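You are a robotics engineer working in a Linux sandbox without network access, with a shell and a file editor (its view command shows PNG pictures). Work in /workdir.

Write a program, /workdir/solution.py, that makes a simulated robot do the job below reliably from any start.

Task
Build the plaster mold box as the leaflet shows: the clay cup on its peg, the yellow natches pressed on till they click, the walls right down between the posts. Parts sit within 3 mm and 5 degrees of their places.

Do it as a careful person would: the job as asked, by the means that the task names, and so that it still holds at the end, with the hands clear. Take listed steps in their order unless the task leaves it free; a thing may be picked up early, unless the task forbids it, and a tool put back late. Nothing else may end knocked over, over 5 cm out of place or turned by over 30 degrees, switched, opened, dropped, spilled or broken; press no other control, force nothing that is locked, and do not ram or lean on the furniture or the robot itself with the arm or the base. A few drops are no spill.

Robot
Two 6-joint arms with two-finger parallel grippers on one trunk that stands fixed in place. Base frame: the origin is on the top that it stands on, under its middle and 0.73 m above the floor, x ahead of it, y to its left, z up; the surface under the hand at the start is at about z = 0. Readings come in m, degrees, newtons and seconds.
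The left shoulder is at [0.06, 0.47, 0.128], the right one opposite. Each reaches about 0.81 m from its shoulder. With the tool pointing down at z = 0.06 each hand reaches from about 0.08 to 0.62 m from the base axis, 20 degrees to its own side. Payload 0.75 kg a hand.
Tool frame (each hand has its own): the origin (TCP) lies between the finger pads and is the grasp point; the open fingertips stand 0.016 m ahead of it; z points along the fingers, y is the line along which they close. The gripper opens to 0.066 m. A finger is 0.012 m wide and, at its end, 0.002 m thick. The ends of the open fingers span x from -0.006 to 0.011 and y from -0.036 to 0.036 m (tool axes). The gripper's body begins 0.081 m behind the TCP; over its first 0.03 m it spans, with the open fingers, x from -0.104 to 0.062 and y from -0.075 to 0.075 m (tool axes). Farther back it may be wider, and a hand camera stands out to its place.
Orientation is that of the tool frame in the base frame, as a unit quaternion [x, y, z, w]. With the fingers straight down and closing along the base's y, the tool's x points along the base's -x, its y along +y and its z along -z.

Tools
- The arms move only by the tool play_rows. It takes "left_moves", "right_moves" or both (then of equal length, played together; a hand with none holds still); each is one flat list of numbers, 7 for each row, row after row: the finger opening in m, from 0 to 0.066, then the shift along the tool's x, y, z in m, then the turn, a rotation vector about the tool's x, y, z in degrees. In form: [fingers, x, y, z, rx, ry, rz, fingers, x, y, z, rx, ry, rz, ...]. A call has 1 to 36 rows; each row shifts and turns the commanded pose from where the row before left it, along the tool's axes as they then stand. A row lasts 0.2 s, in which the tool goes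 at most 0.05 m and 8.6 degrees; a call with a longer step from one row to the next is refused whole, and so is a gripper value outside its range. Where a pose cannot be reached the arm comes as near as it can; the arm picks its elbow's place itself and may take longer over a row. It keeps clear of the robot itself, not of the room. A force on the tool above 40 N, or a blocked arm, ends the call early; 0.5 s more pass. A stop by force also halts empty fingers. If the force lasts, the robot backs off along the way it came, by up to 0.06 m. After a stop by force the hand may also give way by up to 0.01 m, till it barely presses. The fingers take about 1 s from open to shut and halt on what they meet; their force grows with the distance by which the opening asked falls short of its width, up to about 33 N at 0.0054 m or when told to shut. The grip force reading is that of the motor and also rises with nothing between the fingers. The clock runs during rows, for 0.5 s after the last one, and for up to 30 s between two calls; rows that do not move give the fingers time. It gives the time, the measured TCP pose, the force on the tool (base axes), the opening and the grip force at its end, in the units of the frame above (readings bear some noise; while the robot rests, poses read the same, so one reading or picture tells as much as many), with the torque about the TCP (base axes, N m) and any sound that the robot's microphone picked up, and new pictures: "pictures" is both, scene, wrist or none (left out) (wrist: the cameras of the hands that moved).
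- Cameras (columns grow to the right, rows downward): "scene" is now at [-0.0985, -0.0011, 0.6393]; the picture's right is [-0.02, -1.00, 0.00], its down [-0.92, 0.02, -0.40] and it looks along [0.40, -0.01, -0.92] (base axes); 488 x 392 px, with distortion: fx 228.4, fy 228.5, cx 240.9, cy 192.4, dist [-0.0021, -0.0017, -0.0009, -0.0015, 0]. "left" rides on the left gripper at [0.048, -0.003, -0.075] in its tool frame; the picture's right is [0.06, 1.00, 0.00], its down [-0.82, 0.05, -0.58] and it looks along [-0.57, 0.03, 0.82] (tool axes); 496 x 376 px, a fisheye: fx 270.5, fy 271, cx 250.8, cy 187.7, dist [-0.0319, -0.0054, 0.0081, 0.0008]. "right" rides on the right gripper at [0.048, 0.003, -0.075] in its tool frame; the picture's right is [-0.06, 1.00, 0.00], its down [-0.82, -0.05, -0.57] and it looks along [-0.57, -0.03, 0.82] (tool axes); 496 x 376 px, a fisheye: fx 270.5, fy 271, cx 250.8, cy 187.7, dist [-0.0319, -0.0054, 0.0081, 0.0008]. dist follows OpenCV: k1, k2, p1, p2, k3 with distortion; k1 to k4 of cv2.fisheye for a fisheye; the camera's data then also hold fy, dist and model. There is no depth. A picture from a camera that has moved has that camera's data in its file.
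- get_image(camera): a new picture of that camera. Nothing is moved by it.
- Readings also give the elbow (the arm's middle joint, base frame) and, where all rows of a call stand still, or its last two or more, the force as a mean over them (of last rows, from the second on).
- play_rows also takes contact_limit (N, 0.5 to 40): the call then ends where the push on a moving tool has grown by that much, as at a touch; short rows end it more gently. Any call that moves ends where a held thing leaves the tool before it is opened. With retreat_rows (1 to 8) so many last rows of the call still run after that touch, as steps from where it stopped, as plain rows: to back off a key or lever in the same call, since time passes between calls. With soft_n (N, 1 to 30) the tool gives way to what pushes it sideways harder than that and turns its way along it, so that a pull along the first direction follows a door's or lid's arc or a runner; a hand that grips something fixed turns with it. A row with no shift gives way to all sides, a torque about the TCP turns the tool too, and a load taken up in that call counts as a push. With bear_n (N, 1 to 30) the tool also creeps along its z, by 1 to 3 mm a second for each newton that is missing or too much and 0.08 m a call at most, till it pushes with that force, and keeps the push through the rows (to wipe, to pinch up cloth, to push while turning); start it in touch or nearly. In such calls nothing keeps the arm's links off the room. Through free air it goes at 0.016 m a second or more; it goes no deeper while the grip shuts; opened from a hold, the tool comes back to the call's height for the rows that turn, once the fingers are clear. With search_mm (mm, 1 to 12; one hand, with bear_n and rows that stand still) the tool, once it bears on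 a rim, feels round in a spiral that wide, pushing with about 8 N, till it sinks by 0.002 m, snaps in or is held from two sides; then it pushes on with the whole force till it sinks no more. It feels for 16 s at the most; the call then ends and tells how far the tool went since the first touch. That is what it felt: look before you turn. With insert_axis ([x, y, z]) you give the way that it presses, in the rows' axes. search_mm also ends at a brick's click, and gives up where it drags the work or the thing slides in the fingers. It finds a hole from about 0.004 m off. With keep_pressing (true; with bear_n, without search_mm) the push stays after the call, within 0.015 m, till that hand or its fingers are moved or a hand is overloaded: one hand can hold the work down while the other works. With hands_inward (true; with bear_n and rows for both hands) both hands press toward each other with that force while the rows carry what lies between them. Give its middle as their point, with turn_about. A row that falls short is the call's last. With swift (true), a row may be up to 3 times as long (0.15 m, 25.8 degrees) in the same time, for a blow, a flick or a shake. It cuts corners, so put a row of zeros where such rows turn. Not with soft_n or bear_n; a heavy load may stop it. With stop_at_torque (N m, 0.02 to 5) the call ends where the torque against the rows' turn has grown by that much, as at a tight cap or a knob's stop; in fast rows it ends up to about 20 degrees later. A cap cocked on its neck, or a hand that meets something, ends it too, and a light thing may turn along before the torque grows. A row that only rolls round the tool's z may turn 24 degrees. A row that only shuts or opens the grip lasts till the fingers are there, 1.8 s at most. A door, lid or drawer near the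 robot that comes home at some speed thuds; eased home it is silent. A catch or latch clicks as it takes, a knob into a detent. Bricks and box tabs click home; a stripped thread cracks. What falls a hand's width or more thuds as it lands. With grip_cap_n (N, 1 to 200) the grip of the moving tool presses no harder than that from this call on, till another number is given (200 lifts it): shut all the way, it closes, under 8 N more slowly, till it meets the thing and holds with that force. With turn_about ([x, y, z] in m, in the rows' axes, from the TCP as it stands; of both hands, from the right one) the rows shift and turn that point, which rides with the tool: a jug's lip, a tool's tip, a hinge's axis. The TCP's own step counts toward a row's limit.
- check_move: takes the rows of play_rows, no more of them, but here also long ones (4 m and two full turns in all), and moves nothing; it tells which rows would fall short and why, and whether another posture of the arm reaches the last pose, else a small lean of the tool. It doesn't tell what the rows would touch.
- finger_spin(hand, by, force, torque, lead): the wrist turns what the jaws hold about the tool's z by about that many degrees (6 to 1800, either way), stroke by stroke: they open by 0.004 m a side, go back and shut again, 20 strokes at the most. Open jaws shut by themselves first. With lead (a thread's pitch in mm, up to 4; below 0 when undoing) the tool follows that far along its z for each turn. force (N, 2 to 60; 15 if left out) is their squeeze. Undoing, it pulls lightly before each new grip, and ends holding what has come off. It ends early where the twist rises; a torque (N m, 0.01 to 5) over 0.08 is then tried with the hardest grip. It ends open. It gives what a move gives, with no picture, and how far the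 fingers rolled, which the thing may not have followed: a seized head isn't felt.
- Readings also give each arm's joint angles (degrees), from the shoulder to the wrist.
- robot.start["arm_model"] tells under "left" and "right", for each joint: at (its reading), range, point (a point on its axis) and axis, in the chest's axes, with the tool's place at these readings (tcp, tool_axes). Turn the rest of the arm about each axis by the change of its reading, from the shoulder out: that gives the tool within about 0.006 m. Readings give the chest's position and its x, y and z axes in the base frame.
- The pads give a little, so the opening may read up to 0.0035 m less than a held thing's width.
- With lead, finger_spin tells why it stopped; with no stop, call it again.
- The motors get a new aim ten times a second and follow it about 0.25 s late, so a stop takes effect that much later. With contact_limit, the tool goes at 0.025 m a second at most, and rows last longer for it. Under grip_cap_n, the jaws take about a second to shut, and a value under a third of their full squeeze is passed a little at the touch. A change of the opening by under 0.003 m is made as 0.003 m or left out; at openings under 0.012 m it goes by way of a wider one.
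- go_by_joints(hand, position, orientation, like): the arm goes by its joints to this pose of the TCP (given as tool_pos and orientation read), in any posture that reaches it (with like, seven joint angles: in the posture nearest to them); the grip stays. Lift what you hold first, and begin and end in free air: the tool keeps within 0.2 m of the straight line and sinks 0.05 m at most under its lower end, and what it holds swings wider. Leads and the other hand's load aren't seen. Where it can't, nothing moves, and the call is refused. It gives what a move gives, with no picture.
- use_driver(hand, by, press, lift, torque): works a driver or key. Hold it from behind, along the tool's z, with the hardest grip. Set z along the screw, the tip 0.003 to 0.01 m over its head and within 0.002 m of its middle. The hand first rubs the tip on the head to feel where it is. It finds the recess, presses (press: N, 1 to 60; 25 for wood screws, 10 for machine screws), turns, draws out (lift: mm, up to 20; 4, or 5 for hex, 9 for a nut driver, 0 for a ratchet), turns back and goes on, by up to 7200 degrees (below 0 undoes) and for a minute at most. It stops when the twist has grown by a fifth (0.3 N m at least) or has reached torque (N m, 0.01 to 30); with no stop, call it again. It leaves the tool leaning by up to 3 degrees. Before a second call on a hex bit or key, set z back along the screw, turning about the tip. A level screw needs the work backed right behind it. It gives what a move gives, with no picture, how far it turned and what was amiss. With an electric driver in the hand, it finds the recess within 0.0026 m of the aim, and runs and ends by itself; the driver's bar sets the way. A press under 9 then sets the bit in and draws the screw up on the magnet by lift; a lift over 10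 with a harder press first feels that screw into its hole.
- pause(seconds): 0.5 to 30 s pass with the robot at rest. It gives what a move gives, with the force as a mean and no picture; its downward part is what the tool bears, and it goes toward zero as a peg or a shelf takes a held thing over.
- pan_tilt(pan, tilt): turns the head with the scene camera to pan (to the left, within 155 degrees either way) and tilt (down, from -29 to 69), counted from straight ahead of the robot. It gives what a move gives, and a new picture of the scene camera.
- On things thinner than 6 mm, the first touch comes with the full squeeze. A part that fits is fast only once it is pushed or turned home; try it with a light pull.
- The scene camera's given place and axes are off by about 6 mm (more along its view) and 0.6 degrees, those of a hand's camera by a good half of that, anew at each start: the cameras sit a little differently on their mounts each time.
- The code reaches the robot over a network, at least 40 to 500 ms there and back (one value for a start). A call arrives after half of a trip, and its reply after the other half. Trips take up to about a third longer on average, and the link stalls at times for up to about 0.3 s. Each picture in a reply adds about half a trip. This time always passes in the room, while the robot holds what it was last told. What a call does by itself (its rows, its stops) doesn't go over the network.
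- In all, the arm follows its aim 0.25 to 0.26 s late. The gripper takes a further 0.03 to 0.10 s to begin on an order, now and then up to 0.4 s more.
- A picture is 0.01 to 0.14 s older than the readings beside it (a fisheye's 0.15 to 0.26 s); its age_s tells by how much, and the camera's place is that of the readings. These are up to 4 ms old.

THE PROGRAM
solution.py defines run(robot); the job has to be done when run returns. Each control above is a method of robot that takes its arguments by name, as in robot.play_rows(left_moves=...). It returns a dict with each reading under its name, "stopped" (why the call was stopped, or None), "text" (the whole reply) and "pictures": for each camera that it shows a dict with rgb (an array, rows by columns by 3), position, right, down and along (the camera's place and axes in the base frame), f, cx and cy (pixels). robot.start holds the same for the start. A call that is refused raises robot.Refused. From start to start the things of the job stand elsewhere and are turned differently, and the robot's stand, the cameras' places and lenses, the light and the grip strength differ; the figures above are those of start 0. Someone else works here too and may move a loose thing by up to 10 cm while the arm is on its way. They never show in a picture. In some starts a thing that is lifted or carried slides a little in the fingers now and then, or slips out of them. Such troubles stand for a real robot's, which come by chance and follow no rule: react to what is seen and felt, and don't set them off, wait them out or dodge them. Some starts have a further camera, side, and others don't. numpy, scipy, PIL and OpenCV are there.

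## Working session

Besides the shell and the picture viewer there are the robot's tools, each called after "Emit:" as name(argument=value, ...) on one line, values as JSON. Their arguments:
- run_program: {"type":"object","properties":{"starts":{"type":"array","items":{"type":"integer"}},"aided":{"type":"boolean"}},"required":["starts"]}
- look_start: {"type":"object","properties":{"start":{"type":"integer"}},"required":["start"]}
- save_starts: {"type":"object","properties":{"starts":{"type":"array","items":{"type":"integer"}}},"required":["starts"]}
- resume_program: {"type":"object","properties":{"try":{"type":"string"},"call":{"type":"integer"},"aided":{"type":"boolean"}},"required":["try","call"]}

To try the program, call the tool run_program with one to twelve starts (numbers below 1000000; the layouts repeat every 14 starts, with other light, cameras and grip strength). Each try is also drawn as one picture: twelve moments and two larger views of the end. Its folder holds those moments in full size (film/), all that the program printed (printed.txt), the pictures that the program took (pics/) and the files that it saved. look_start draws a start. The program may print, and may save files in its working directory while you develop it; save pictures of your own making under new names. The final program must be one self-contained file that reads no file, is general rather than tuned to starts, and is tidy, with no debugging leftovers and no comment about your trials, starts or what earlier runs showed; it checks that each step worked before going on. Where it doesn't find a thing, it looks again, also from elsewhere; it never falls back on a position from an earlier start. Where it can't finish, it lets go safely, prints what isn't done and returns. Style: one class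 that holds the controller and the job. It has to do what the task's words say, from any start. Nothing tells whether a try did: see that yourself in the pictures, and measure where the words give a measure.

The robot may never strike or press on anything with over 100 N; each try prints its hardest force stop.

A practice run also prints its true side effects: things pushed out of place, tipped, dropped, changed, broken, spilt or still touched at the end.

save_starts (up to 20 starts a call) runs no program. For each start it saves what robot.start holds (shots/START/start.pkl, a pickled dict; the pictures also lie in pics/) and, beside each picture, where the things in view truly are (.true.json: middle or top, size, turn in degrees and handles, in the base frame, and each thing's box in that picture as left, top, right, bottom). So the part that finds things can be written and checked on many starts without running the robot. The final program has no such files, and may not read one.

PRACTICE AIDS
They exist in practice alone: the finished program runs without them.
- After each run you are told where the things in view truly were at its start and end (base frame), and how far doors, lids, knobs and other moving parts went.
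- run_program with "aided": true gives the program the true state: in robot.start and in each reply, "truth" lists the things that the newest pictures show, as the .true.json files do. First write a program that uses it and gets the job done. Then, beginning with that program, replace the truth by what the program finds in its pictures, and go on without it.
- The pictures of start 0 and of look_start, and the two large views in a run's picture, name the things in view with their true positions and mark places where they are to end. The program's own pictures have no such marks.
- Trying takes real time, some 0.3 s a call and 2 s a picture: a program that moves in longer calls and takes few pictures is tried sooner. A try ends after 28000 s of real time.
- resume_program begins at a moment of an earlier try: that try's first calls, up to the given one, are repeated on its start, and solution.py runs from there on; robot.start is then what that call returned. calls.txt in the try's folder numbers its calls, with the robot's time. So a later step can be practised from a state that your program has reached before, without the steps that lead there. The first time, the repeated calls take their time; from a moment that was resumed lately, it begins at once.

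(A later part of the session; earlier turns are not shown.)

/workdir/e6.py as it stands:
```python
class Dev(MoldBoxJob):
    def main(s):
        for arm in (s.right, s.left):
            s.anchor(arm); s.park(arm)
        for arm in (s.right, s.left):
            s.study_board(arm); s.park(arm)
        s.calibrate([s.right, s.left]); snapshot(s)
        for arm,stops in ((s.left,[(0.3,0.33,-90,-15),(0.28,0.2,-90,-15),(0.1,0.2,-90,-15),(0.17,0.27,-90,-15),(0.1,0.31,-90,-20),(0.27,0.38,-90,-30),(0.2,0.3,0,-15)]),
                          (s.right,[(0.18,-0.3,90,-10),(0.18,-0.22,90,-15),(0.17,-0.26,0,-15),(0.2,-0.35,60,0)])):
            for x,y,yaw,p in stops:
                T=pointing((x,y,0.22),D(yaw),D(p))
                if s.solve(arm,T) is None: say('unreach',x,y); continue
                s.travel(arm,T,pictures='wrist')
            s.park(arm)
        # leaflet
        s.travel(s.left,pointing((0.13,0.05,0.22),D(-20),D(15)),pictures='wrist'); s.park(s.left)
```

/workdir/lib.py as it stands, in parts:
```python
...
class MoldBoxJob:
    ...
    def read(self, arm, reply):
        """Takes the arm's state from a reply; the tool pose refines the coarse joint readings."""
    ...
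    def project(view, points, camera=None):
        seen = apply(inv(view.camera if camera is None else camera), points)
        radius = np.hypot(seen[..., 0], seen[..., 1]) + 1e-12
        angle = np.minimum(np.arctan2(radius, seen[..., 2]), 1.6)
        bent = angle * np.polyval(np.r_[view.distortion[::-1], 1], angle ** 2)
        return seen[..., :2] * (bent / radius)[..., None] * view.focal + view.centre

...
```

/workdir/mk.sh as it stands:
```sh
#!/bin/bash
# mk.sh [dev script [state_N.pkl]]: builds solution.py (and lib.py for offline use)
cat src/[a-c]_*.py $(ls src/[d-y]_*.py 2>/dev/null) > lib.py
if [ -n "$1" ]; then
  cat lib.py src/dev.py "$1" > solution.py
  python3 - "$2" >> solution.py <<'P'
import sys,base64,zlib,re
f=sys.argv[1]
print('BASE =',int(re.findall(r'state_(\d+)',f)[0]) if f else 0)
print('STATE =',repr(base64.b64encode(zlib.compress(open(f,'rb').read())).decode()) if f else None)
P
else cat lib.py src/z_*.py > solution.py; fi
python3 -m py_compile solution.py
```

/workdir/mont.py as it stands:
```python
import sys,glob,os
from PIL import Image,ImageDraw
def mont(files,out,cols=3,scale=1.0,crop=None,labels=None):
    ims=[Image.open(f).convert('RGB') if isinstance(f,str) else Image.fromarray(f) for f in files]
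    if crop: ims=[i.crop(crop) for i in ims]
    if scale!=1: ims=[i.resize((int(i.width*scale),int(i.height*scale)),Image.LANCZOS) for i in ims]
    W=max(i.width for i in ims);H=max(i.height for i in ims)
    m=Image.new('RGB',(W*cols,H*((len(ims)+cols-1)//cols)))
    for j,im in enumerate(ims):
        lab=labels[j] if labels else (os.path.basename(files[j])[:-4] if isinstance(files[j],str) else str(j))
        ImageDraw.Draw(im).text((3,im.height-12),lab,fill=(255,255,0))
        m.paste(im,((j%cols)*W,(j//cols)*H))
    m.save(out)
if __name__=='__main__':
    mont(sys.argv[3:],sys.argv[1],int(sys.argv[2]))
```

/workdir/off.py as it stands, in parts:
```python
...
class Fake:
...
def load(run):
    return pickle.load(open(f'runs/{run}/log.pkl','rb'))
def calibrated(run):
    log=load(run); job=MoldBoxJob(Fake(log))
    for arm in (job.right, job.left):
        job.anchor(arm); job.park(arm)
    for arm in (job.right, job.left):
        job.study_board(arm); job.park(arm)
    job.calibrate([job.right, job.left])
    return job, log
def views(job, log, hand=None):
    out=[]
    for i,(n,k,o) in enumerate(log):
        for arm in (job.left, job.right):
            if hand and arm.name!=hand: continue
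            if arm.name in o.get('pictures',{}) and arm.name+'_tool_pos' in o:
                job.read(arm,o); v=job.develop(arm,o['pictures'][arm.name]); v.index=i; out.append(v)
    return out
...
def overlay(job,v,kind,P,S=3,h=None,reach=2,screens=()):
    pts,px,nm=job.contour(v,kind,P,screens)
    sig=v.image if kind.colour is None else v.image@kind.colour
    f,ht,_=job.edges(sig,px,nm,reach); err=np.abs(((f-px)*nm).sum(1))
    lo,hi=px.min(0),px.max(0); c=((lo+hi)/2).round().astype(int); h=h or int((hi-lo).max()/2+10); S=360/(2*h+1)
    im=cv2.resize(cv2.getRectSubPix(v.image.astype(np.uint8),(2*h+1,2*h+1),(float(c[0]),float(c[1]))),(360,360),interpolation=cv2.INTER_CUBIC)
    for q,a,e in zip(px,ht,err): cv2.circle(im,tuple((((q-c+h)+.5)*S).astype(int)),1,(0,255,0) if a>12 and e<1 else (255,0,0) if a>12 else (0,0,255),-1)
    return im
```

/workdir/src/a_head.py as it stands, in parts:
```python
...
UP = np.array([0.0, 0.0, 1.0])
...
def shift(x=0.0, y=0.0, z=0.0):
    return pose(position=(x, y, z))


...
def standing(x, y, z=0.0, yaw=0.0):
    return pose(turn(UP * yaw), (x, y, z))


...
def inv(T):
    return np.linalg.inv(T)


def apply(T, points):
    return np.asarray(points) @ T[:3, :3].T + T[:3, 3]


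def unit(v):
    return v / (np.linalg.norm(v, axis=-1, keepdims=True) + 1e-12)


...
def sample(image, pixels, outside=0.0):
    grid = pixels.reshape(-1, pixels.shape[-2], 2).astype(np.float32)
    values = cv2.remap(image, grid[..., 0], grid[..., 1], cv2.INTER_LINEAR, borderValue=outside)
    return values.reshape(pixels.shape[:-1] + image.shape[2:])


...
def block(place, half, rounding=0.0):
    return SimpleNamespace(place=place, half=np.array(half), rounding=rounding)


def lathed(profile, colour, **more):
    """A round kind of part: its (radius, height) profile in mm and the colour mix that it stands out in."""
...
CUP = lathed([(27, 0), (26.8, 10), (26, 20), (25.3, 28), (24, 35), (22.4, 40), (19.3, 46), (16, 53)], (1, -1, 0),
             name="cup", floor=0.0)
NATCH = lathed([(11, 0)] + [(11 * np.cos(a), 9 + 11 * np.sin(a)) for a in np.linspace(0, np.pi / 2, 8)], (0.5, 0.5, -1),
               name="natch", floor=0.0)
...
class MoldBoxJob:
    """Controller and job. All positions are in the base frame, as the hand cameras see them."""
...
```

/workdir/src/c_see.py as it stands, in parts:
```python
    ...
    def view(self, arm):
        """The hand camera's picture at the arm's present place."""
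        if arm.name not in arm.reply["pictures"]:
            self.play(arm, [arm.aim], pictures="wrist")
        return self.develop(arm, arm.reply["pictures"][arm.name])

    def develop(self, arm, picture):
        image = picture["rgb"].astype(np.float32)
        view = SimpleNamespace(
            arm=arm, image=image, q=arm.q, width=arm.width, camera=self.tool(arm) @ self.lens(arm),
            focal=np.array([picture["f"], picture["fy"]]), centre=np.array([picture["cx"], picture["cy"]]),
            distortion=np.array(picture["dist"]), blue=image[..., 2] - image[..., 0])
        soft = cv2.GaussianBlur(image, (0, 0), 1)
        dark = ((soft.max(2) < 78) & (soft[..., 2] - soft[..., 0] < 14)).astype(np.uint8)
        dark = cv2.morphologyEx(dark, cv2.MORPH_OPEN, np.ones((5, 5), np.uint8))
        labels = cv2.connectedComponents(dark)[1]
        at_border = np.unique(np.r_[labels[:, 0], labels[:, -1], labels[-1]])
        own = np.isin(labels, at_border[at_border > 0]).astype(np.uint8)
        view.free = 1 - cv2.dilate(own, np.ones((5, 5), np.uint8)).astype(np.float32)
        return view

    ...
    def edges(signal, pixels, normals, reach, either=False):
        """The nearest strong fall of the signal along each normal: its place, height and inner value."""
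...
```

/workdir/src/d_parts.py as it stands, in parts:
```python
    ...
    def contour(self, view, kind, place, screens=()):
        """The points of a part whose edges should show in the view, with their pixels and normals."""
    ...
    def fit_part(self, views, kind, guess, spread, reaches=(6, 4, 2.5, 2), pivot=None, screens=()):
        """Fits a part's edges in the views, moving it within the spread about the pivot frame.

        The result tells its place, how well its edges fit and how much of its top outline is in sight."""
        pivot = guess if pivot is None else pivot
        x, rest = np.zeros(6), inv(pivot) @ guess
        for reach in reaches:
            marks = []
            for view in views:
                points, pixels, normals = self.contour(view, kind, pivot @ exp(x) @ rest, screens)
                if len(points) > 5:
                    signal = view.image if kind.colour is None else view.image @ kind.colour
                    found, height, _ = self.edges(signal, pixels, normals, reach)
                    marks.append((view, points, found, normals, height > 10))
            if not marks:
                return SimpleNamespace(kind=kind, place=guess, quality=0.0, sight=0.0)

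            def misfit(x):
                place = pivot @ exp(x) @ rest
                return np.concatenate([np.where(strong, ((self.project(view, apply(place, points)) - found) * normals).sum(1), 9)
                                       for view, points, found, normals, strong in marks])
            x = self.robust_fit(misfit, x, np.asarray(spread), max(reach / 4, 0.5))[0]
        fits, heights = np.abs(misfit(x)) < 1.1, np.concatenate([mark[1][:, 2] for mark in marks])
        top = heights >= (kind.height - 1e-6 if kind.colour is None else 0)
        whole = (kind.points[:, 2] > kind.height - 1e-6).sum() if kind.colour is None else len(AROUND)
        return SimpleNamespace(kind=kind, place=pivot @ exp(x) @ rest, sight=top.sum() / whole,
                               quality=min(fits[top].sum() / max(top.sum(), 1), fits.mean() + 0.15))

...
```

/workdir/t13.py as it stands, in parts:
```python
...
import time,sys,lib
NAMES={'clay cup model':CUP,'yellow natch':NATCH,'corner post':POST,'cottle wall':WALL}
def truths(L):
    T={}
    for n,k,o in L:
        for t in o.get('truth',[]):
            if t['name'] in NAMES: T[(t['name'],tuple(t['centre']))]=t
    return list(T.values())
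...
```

View /workdir/v/a.png

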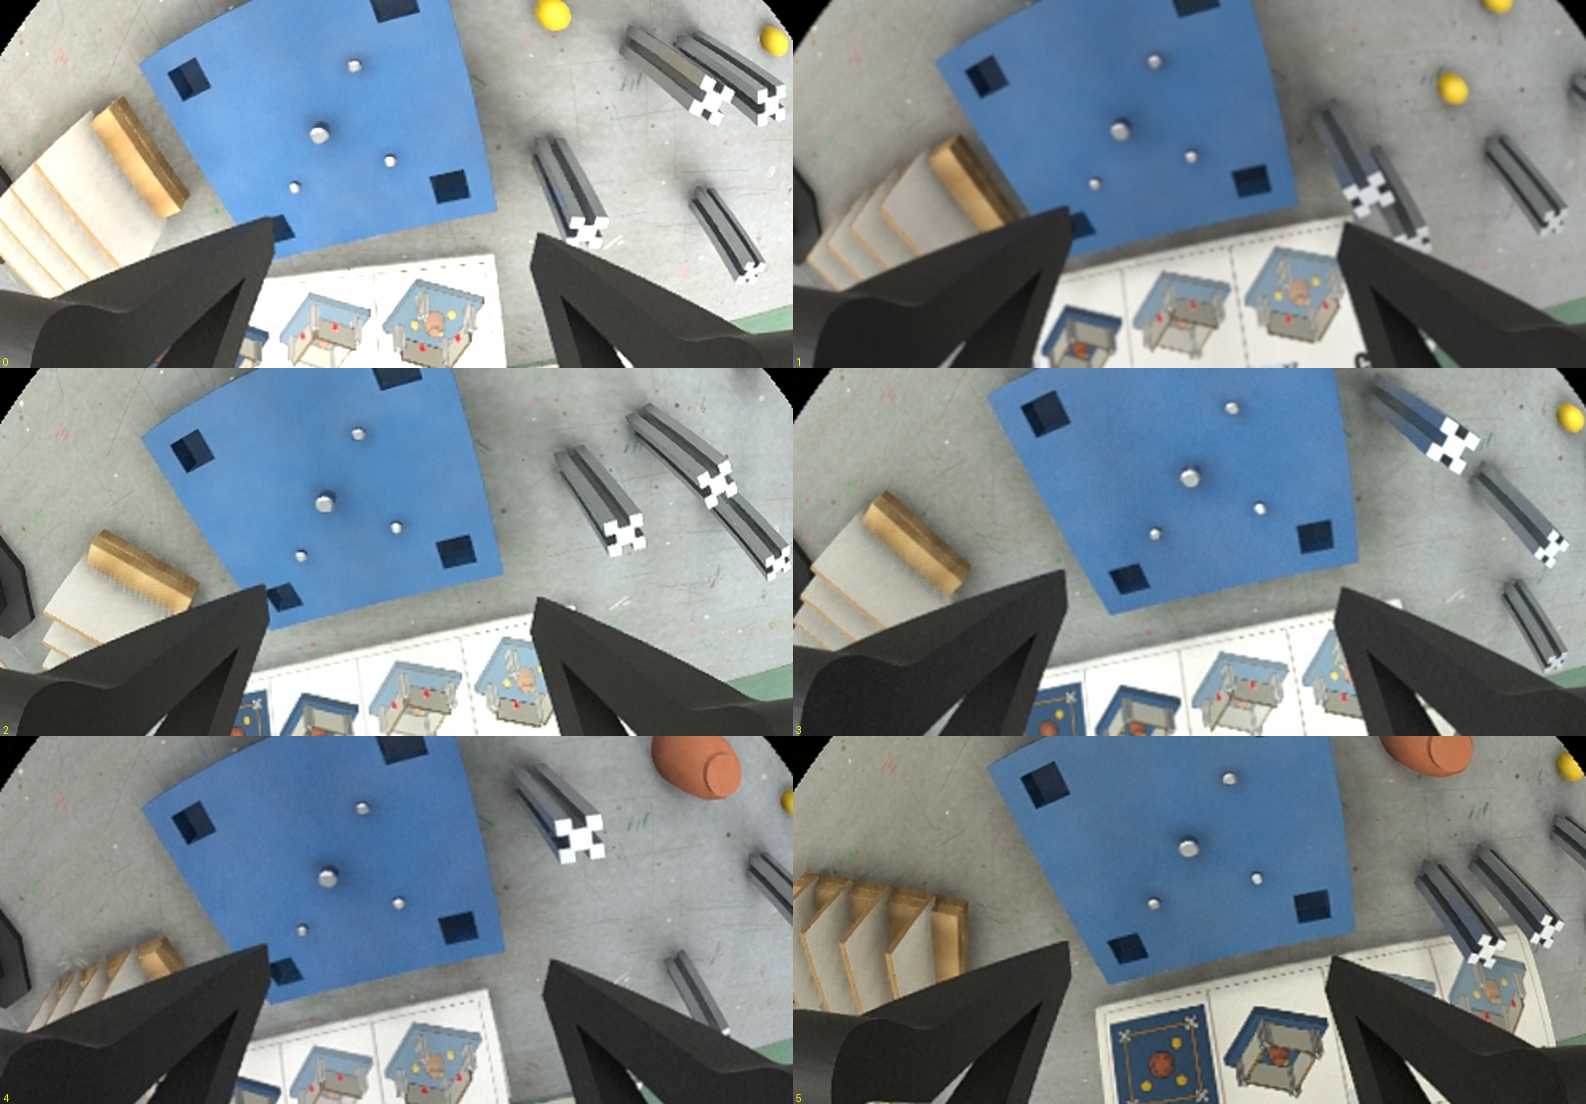

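View /workdir/v/b.png

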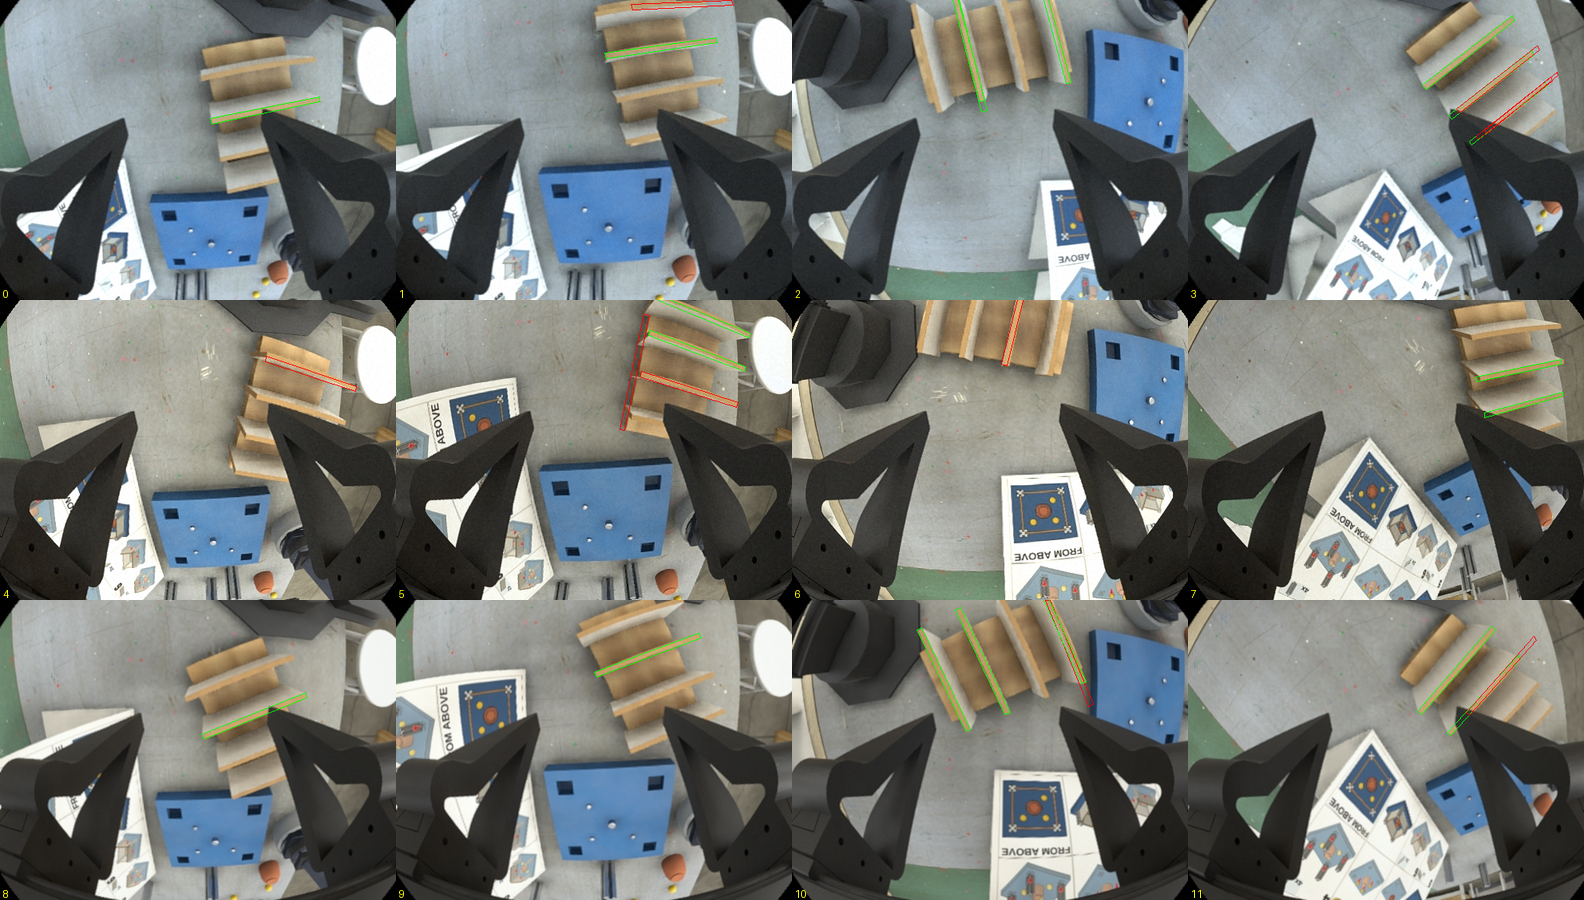

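```bash
cd /workdir && cat > cache.py <<'E'
from off import *
import os
def get(st,run='013'):
    f=f'/tmp/cal_{run}_{st}.pkl'
    job,L=None,load(f'{run}_start{st}')
    if os.path.exists(f):
        job=MoldBoxJob(Fake(L)); c=pickle.load(open(f,'rb')); job.board=c[0]; job.left.calibration,job.right.calibration=c[1:]
    else:
        job,L=calibrated(f'{run}_start{st}'); pickle.dump((job.board,job.left.calibration,job.right.calibration),open(f,'wb'))
    return job,L,{v.index:v for v in views(job,L)}
E
cat > t17.py <<'E'
from cache import *
from mont import mont
ims=[]
for st in (1,3,5,11):
    job,L,V=get(st)
    for i in (35,36,38):
        v=V[i]; im=cv2.GaussianBlur(v.image,(0,0),0.7)
        t=(im[...,0]-im[...,2])/(im[...,0]+im[...,2]+20)
        ims.append(np.clip(t*500+60,0,255).astype(np.uint8)[:200])
mont(ims,'v/a.png',3,1.0)
E
python3 t17.py
```

```text
Traceback (most recent call last):
  File "/workdir/t17.py", line 10, in <module>
    mont(ims,'v/a.png',3,1.0)
    ~~~~^^^^^^^^^^^^^^^^^^^^^
  File "/workdir/mont.py", line 11, in mont
    ImageDraw.Draw(im).text((3,im.height-12),lab,fill=(255,255,0))
    ~~~~~~~~~~~~~~~~~~~~~~~^^^^^^^^^^^^^^^^^^^^^^^^^^^^^^^^^^^^^^^
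TypeError: color must be int or single-element tuple
```

View /workdir/v/a.png

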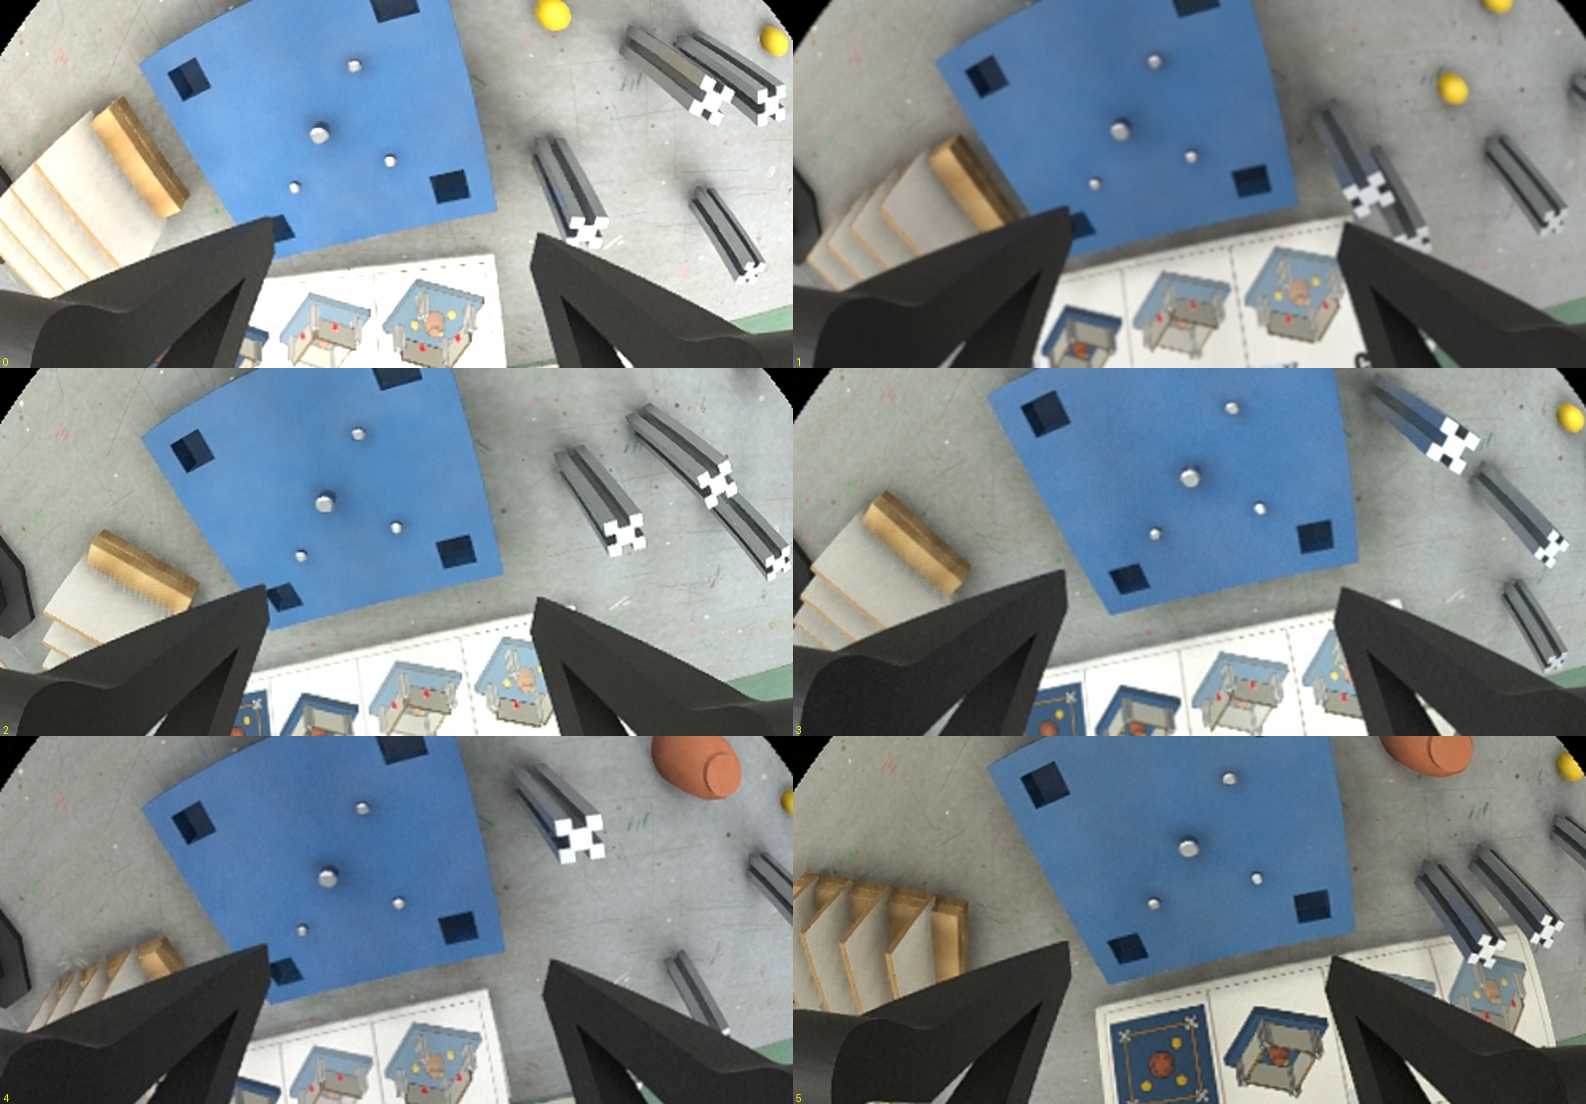

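```bash
cd /workdir && sed -i "s/else Image.fromarray(f) for/else Image.fromarray(f).convert('RGB') for/" mont.py && python3 t17.py && echo ok
```

```text
ok
```

View /workdir/v/a.png

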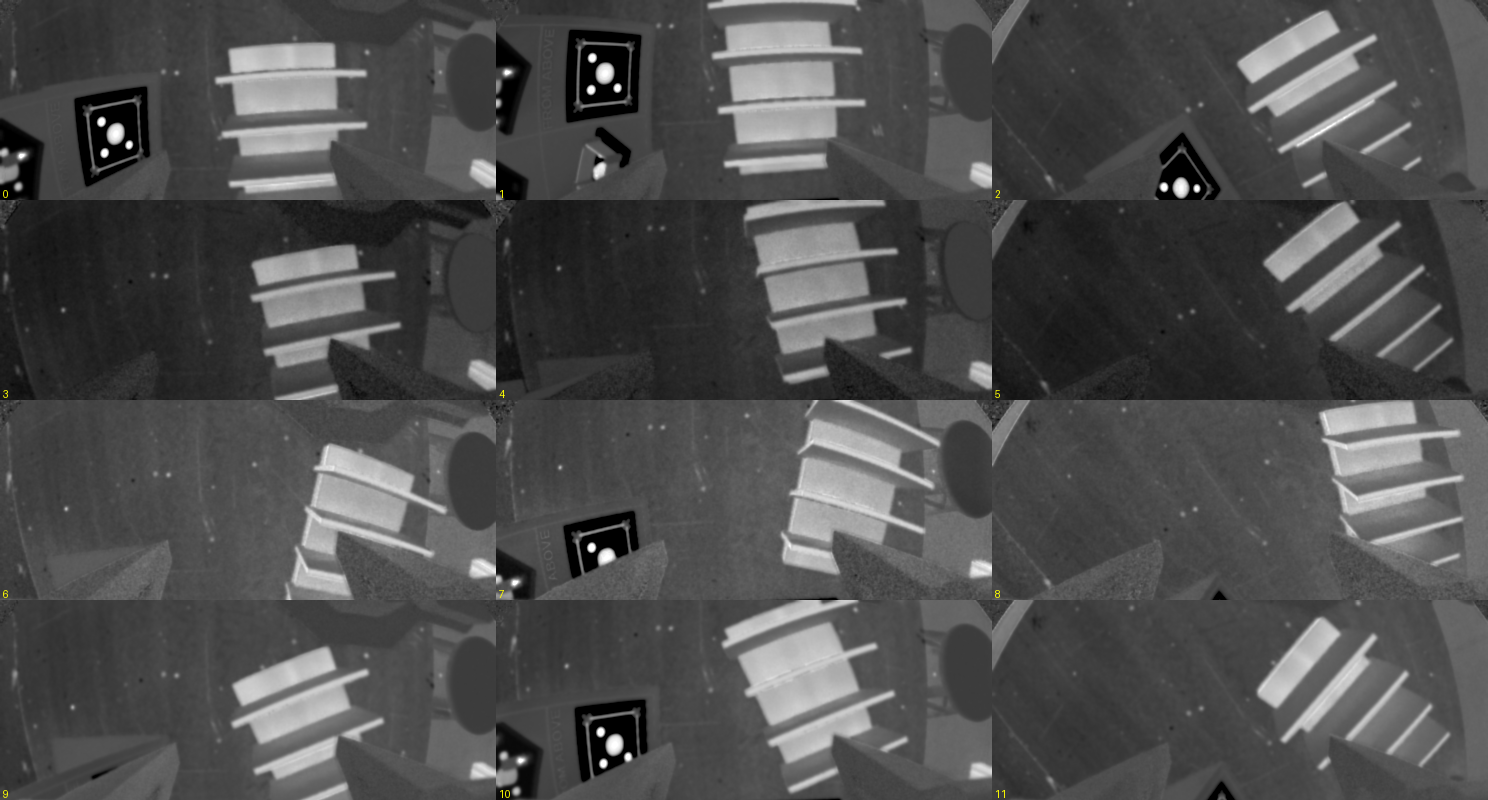

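```bash
cd /workdir && cat > t18.py <<'E'
from cache import *
from mont import mont
from t13 import truths,NAMES
ims=[]
def tint(v): 
    im=v.image; return 200*(im[...,0]-im[...,2])/(im[...,0]+im[...,2]+20)
for st in range(1,13):
    job,L,V=get(st)
    cell=0.0015
    x,y=np.meshgrid(np.arange(-0.08,0.38,cell),np.arange(-0.45,-0.08,cell))
    plans=[]
    for i in (35,36,37,38):
        v=V[i]; px=job.project(v,np.stack([x,y,0*x+0.088],-1)); t=tint(v); t-=np.median(t[:120][v.free[:120]>0])
        plans.append(np.where(sample(v.free,px)>0.99,sample(t,px),np.nan))
    m=np.nan_to_num(np.fmin.reduce(plans))
    ims.append(np.clip(m*3+40,0,255).astype(np.uint8))
mont(ims,'v/a.png',4,1.0)
E
python3 t18.py && echo ok
```

```text
ok
```

View /workdir/v/a.png

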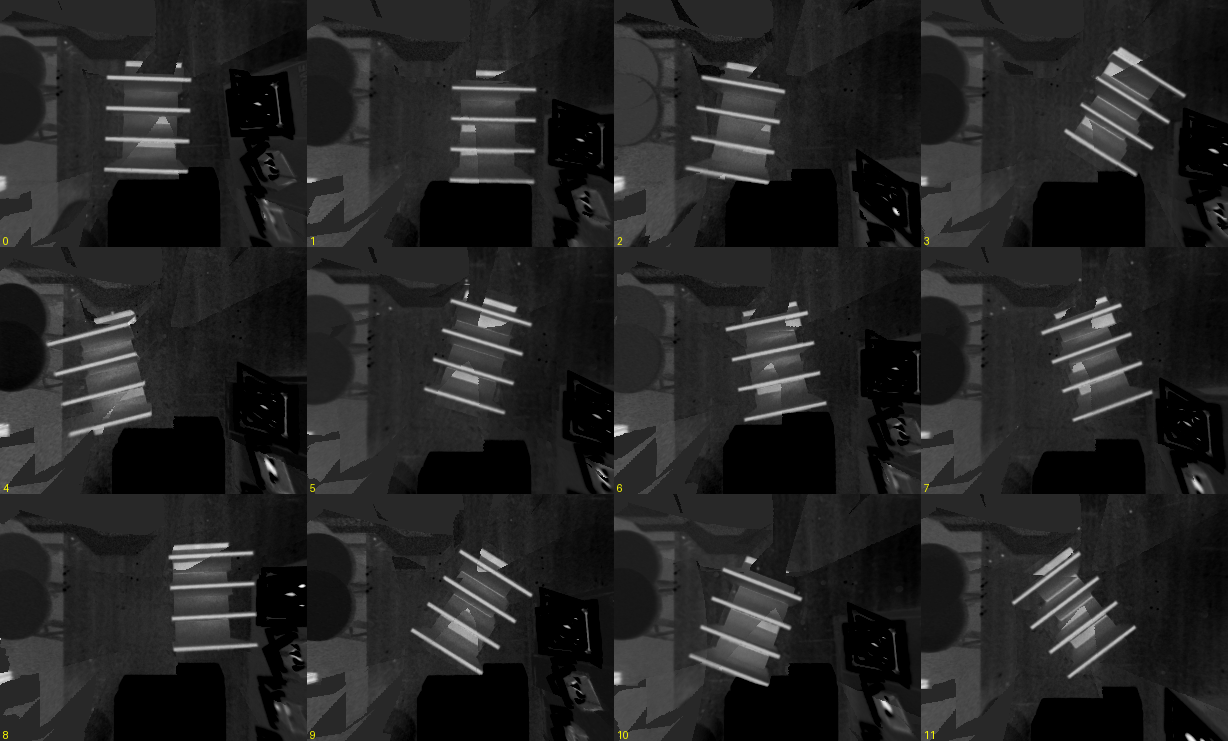

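```bash
cd /workdir && cat > t18.py <<'E'
from cache import *
from mont import mont
ims=[]
for st in range(1,13):
    job,L,V=get(st)
    cell=0.0015
    x,y=np.meshgrid(np.arange(-0.06,0.42,cell),np.arange(0.06,0.48,cell))
    plans=[]
    for i in range(27,32):
        v=V[i]; px=job.project(v,np.stack([x,y,0*x+0.098],-1)); t=v.image.min(2); t=t/np.median(t[:120][v.free[:120]>0])
        plans.append(np.where(sample(v.free,px)>0.99,sample(t,px),np.nan))
    m=np.nan_to_num(np.fmin.reduce(plans))
    ims.append(np.clip(m*140,0,255).astype(np.uint8))
mont(ims,'v/a.png',4,1.0)
E
python3 t18.py && echo ok
```

```text
ok
```

View /workdir/v/a.png

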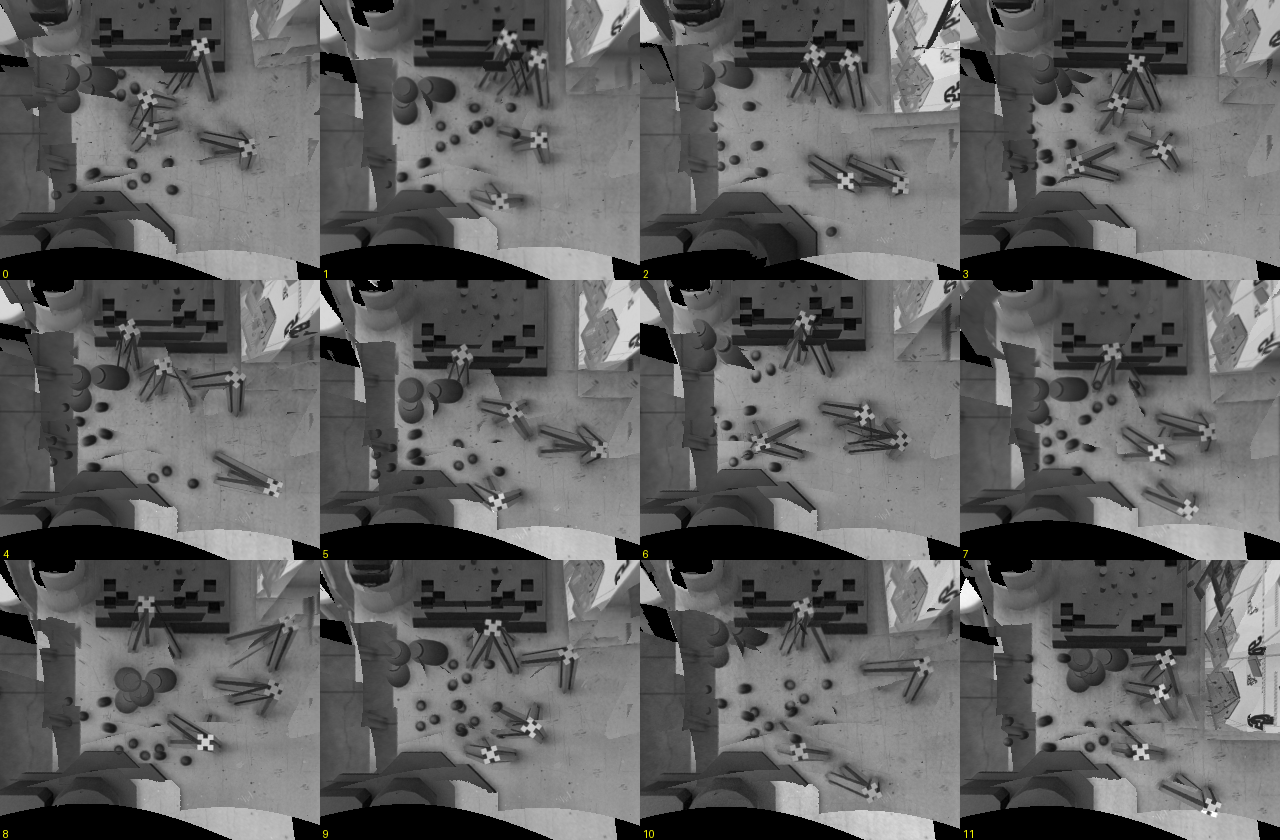

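```bash
cd /workdir && python3 - <<'E'
import re
s=open('src/c_see.py').read()
s=s.replace("""            distortion=np.array(picture["dist"]), blue=image[..., 2] - image[..., 0])
""","""            distortion=np.array(picture["dist"]), blue=image[..., 2] - image[..., 0])
        view.tint = -200 * view.blue / (image[..., 0] + image[..., 2] + 20)
        view.layers = np.dstack([image, view.tint])
""")
open('src/c_see.py','w').write(s)
s=open('src/d_parts.py').read()
s=s.replace("""                    signal = view.image if kind.colour is None else view.image @ kind.colour
                    found, height, _ = self.edges(signal, pixels, normals, reach)
""","""                    signal = view.layers if kind.colour is None else view.tint
                    found, height, _ = self.edges(signal, pixels, normals, reach)
""")
open('src/d_parts.py','w').write(s)
s=open('off.py').read()
s=s.replace("sig=v.image if kind.colour is None else v.image@kind.colour","sig=v.layers if kind.colour is None else v.tint")
open('off.py','w').write(s)
E
./mk.sh e6.py; cat > t19.py <<'E'
from cache import *
from mont import mont
from t13 import truths,NAMES
from scipy.optimize import least_squares
data={id(CUP):[],id(NATCH):[]}
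for st in range(1,13):
    job,L,V=get(st); T=truths(L)
    B=standing(0.174,0.033 if job.board[1,3]>0.01 else -0.017,0.028); gauge=B@inv(job.board)
    posts=[block(inv(gauge)@standing(*t['centre'],np.radians(t['yaw'])),(0.013,0.013,0.05)) for t in T if t['name']=='corner post']
    for t in T:
        kind=NAMES[t['name']]
        if kind.colour is None: continue
        P=inv(gauge)@shift(*t['centre'][:2]); vs=[V[i] for i in V if 3<i<35 and V[i].arm.name=='left' and np.linalg.norm(V[i].camera[:3,3]-P[:3,3])<0.4]
        p=job.fit_part(vs,kind,P,(0.005,0.005,1e-5,1e-5,1e-5,1e-5),screens=posts)
        data[id(kind)].append((job,vs,p.place,posts))
for kind in (CUP,NATCH):
    prof=np.c_[kind.points[::48,0],kind.points[::48,2]]*1e3
    for it in range(3):
        A=[];b=[]
        K=lathed(prof,kind.colour)
        K.floor=0
        for job,vs,P,posts in data[id(kind)]:
            P=job.fit_part(vs,K,P,(0.005,0.005,1e-5,1e-5,1e-5,1e-5),(3,2),screens=posts).place
            for v in vs:
                pts,px,nm=job.contour(v,K,P,posts)
                if len(pts)<20: continue
                f,h,_=job.edges(v.tint,px,nm,3); e=((f-px)*nm).sum(1)
                rad=unit(pts*(1,1,0))
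                dr=((job.project(v,apply(P,pts+rad*1e-3))-px)*nm).sum(1); dz=((job.project(v,apply(P,pts+UP*1e-3))-px)*nm).sum(1)
                k=np.abs(pts[:,2:]*1e3-prof[:,1]).argmin(1)
                for i in np.nonzero(h>15)[0]:
                    r=np.zeros(len(prof)+2); r[k[i]]=dr[i]
                    if k[i]==len(prof)-1: r[-2]=dz[i]
                    r[-1]=1
                    A.append(r); b.append(e[i])
        A=np.array(A);b=np.array(b); x=least_squares(lambda x:np.r_[A@x-b,x*np.r_[[1]*(len(x)-1),30]],np.zeros(A.shape[1]),loss='cauchy',f_scale=0.5).x
        prof[:,0]+=x[:-2]; prof[-1,1]+=x[-2]
        print(kind.name,np.median(np.abs(b)),np.percentile(np.abs(b),90),x,(A!=0).sum(0)); 
    print(prof.round(1).tolist())
E
python3 t19.py
```

```text
cup 0.5737652778625406 1.3715607404708807 [-0.15  0.24  0.43  0.08  0.37  0.14 -0.    1.2  -3.06 -0.48] [2584  272   35  407  573  579    0  987  987 5437]
cup 0.5055574048310485 1.1094368532299999 [-0.11  0.01 -0.01 -0.03  0.03  0.01 -0.   -0.04  0.15 -0.46] [2413  359  288   65  891  570    0  866  866 5452]
cup 0.48651405889539356 1.0544657416641896 [-0.05  0.01 -0.02  0.    0.01  0.02  0.    0.06 -0.01 -0.46] [2351  430  296    6  947  545    0  880  880 5455]
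[[26.7, 0.0], [27.1, 10.0], [26.4, 20.0], [25.3, 28.0], [24.4, 35.0], [22.6, 40.0], [19.3, 46.0], [17.2, 50.1]]
natch 0.5256309211254118 1.2482917606830584 [-0.01  0.56  0.46  0.71  0.94  1.64  0.    0.    0.    0.   -0.75] [ 5763  1552  2952  1448   422   104     0     0     0     0 12241]
natch 0.7673698216676706 1.5181021943688406 [-0.11 -0.01 -0.05 -0.09  0.04 -0.28  0.    0.    0.    0.   -0.7 ] [ 4892  2871  1286  2174   348   628     0     0     0     0 12199]
natch 0.7054263055324443 1.4172908775508353 [-0.08 -0.02 -0.02 -0.03  0.03 -0.21  0.    0.    0.    0.   -0.67] [ 4748  3235  1269  1657  1033   262     0     0     0     0 12204]
[[10.8, 0.0], [11.5, 9.0], [11.1, 11.4], [10.5, 13.8], [9.6, 15.9], [8.0, 17.6], [4.8, 18.9], [2.4, 19.7], [0.0, 20.0]]
```

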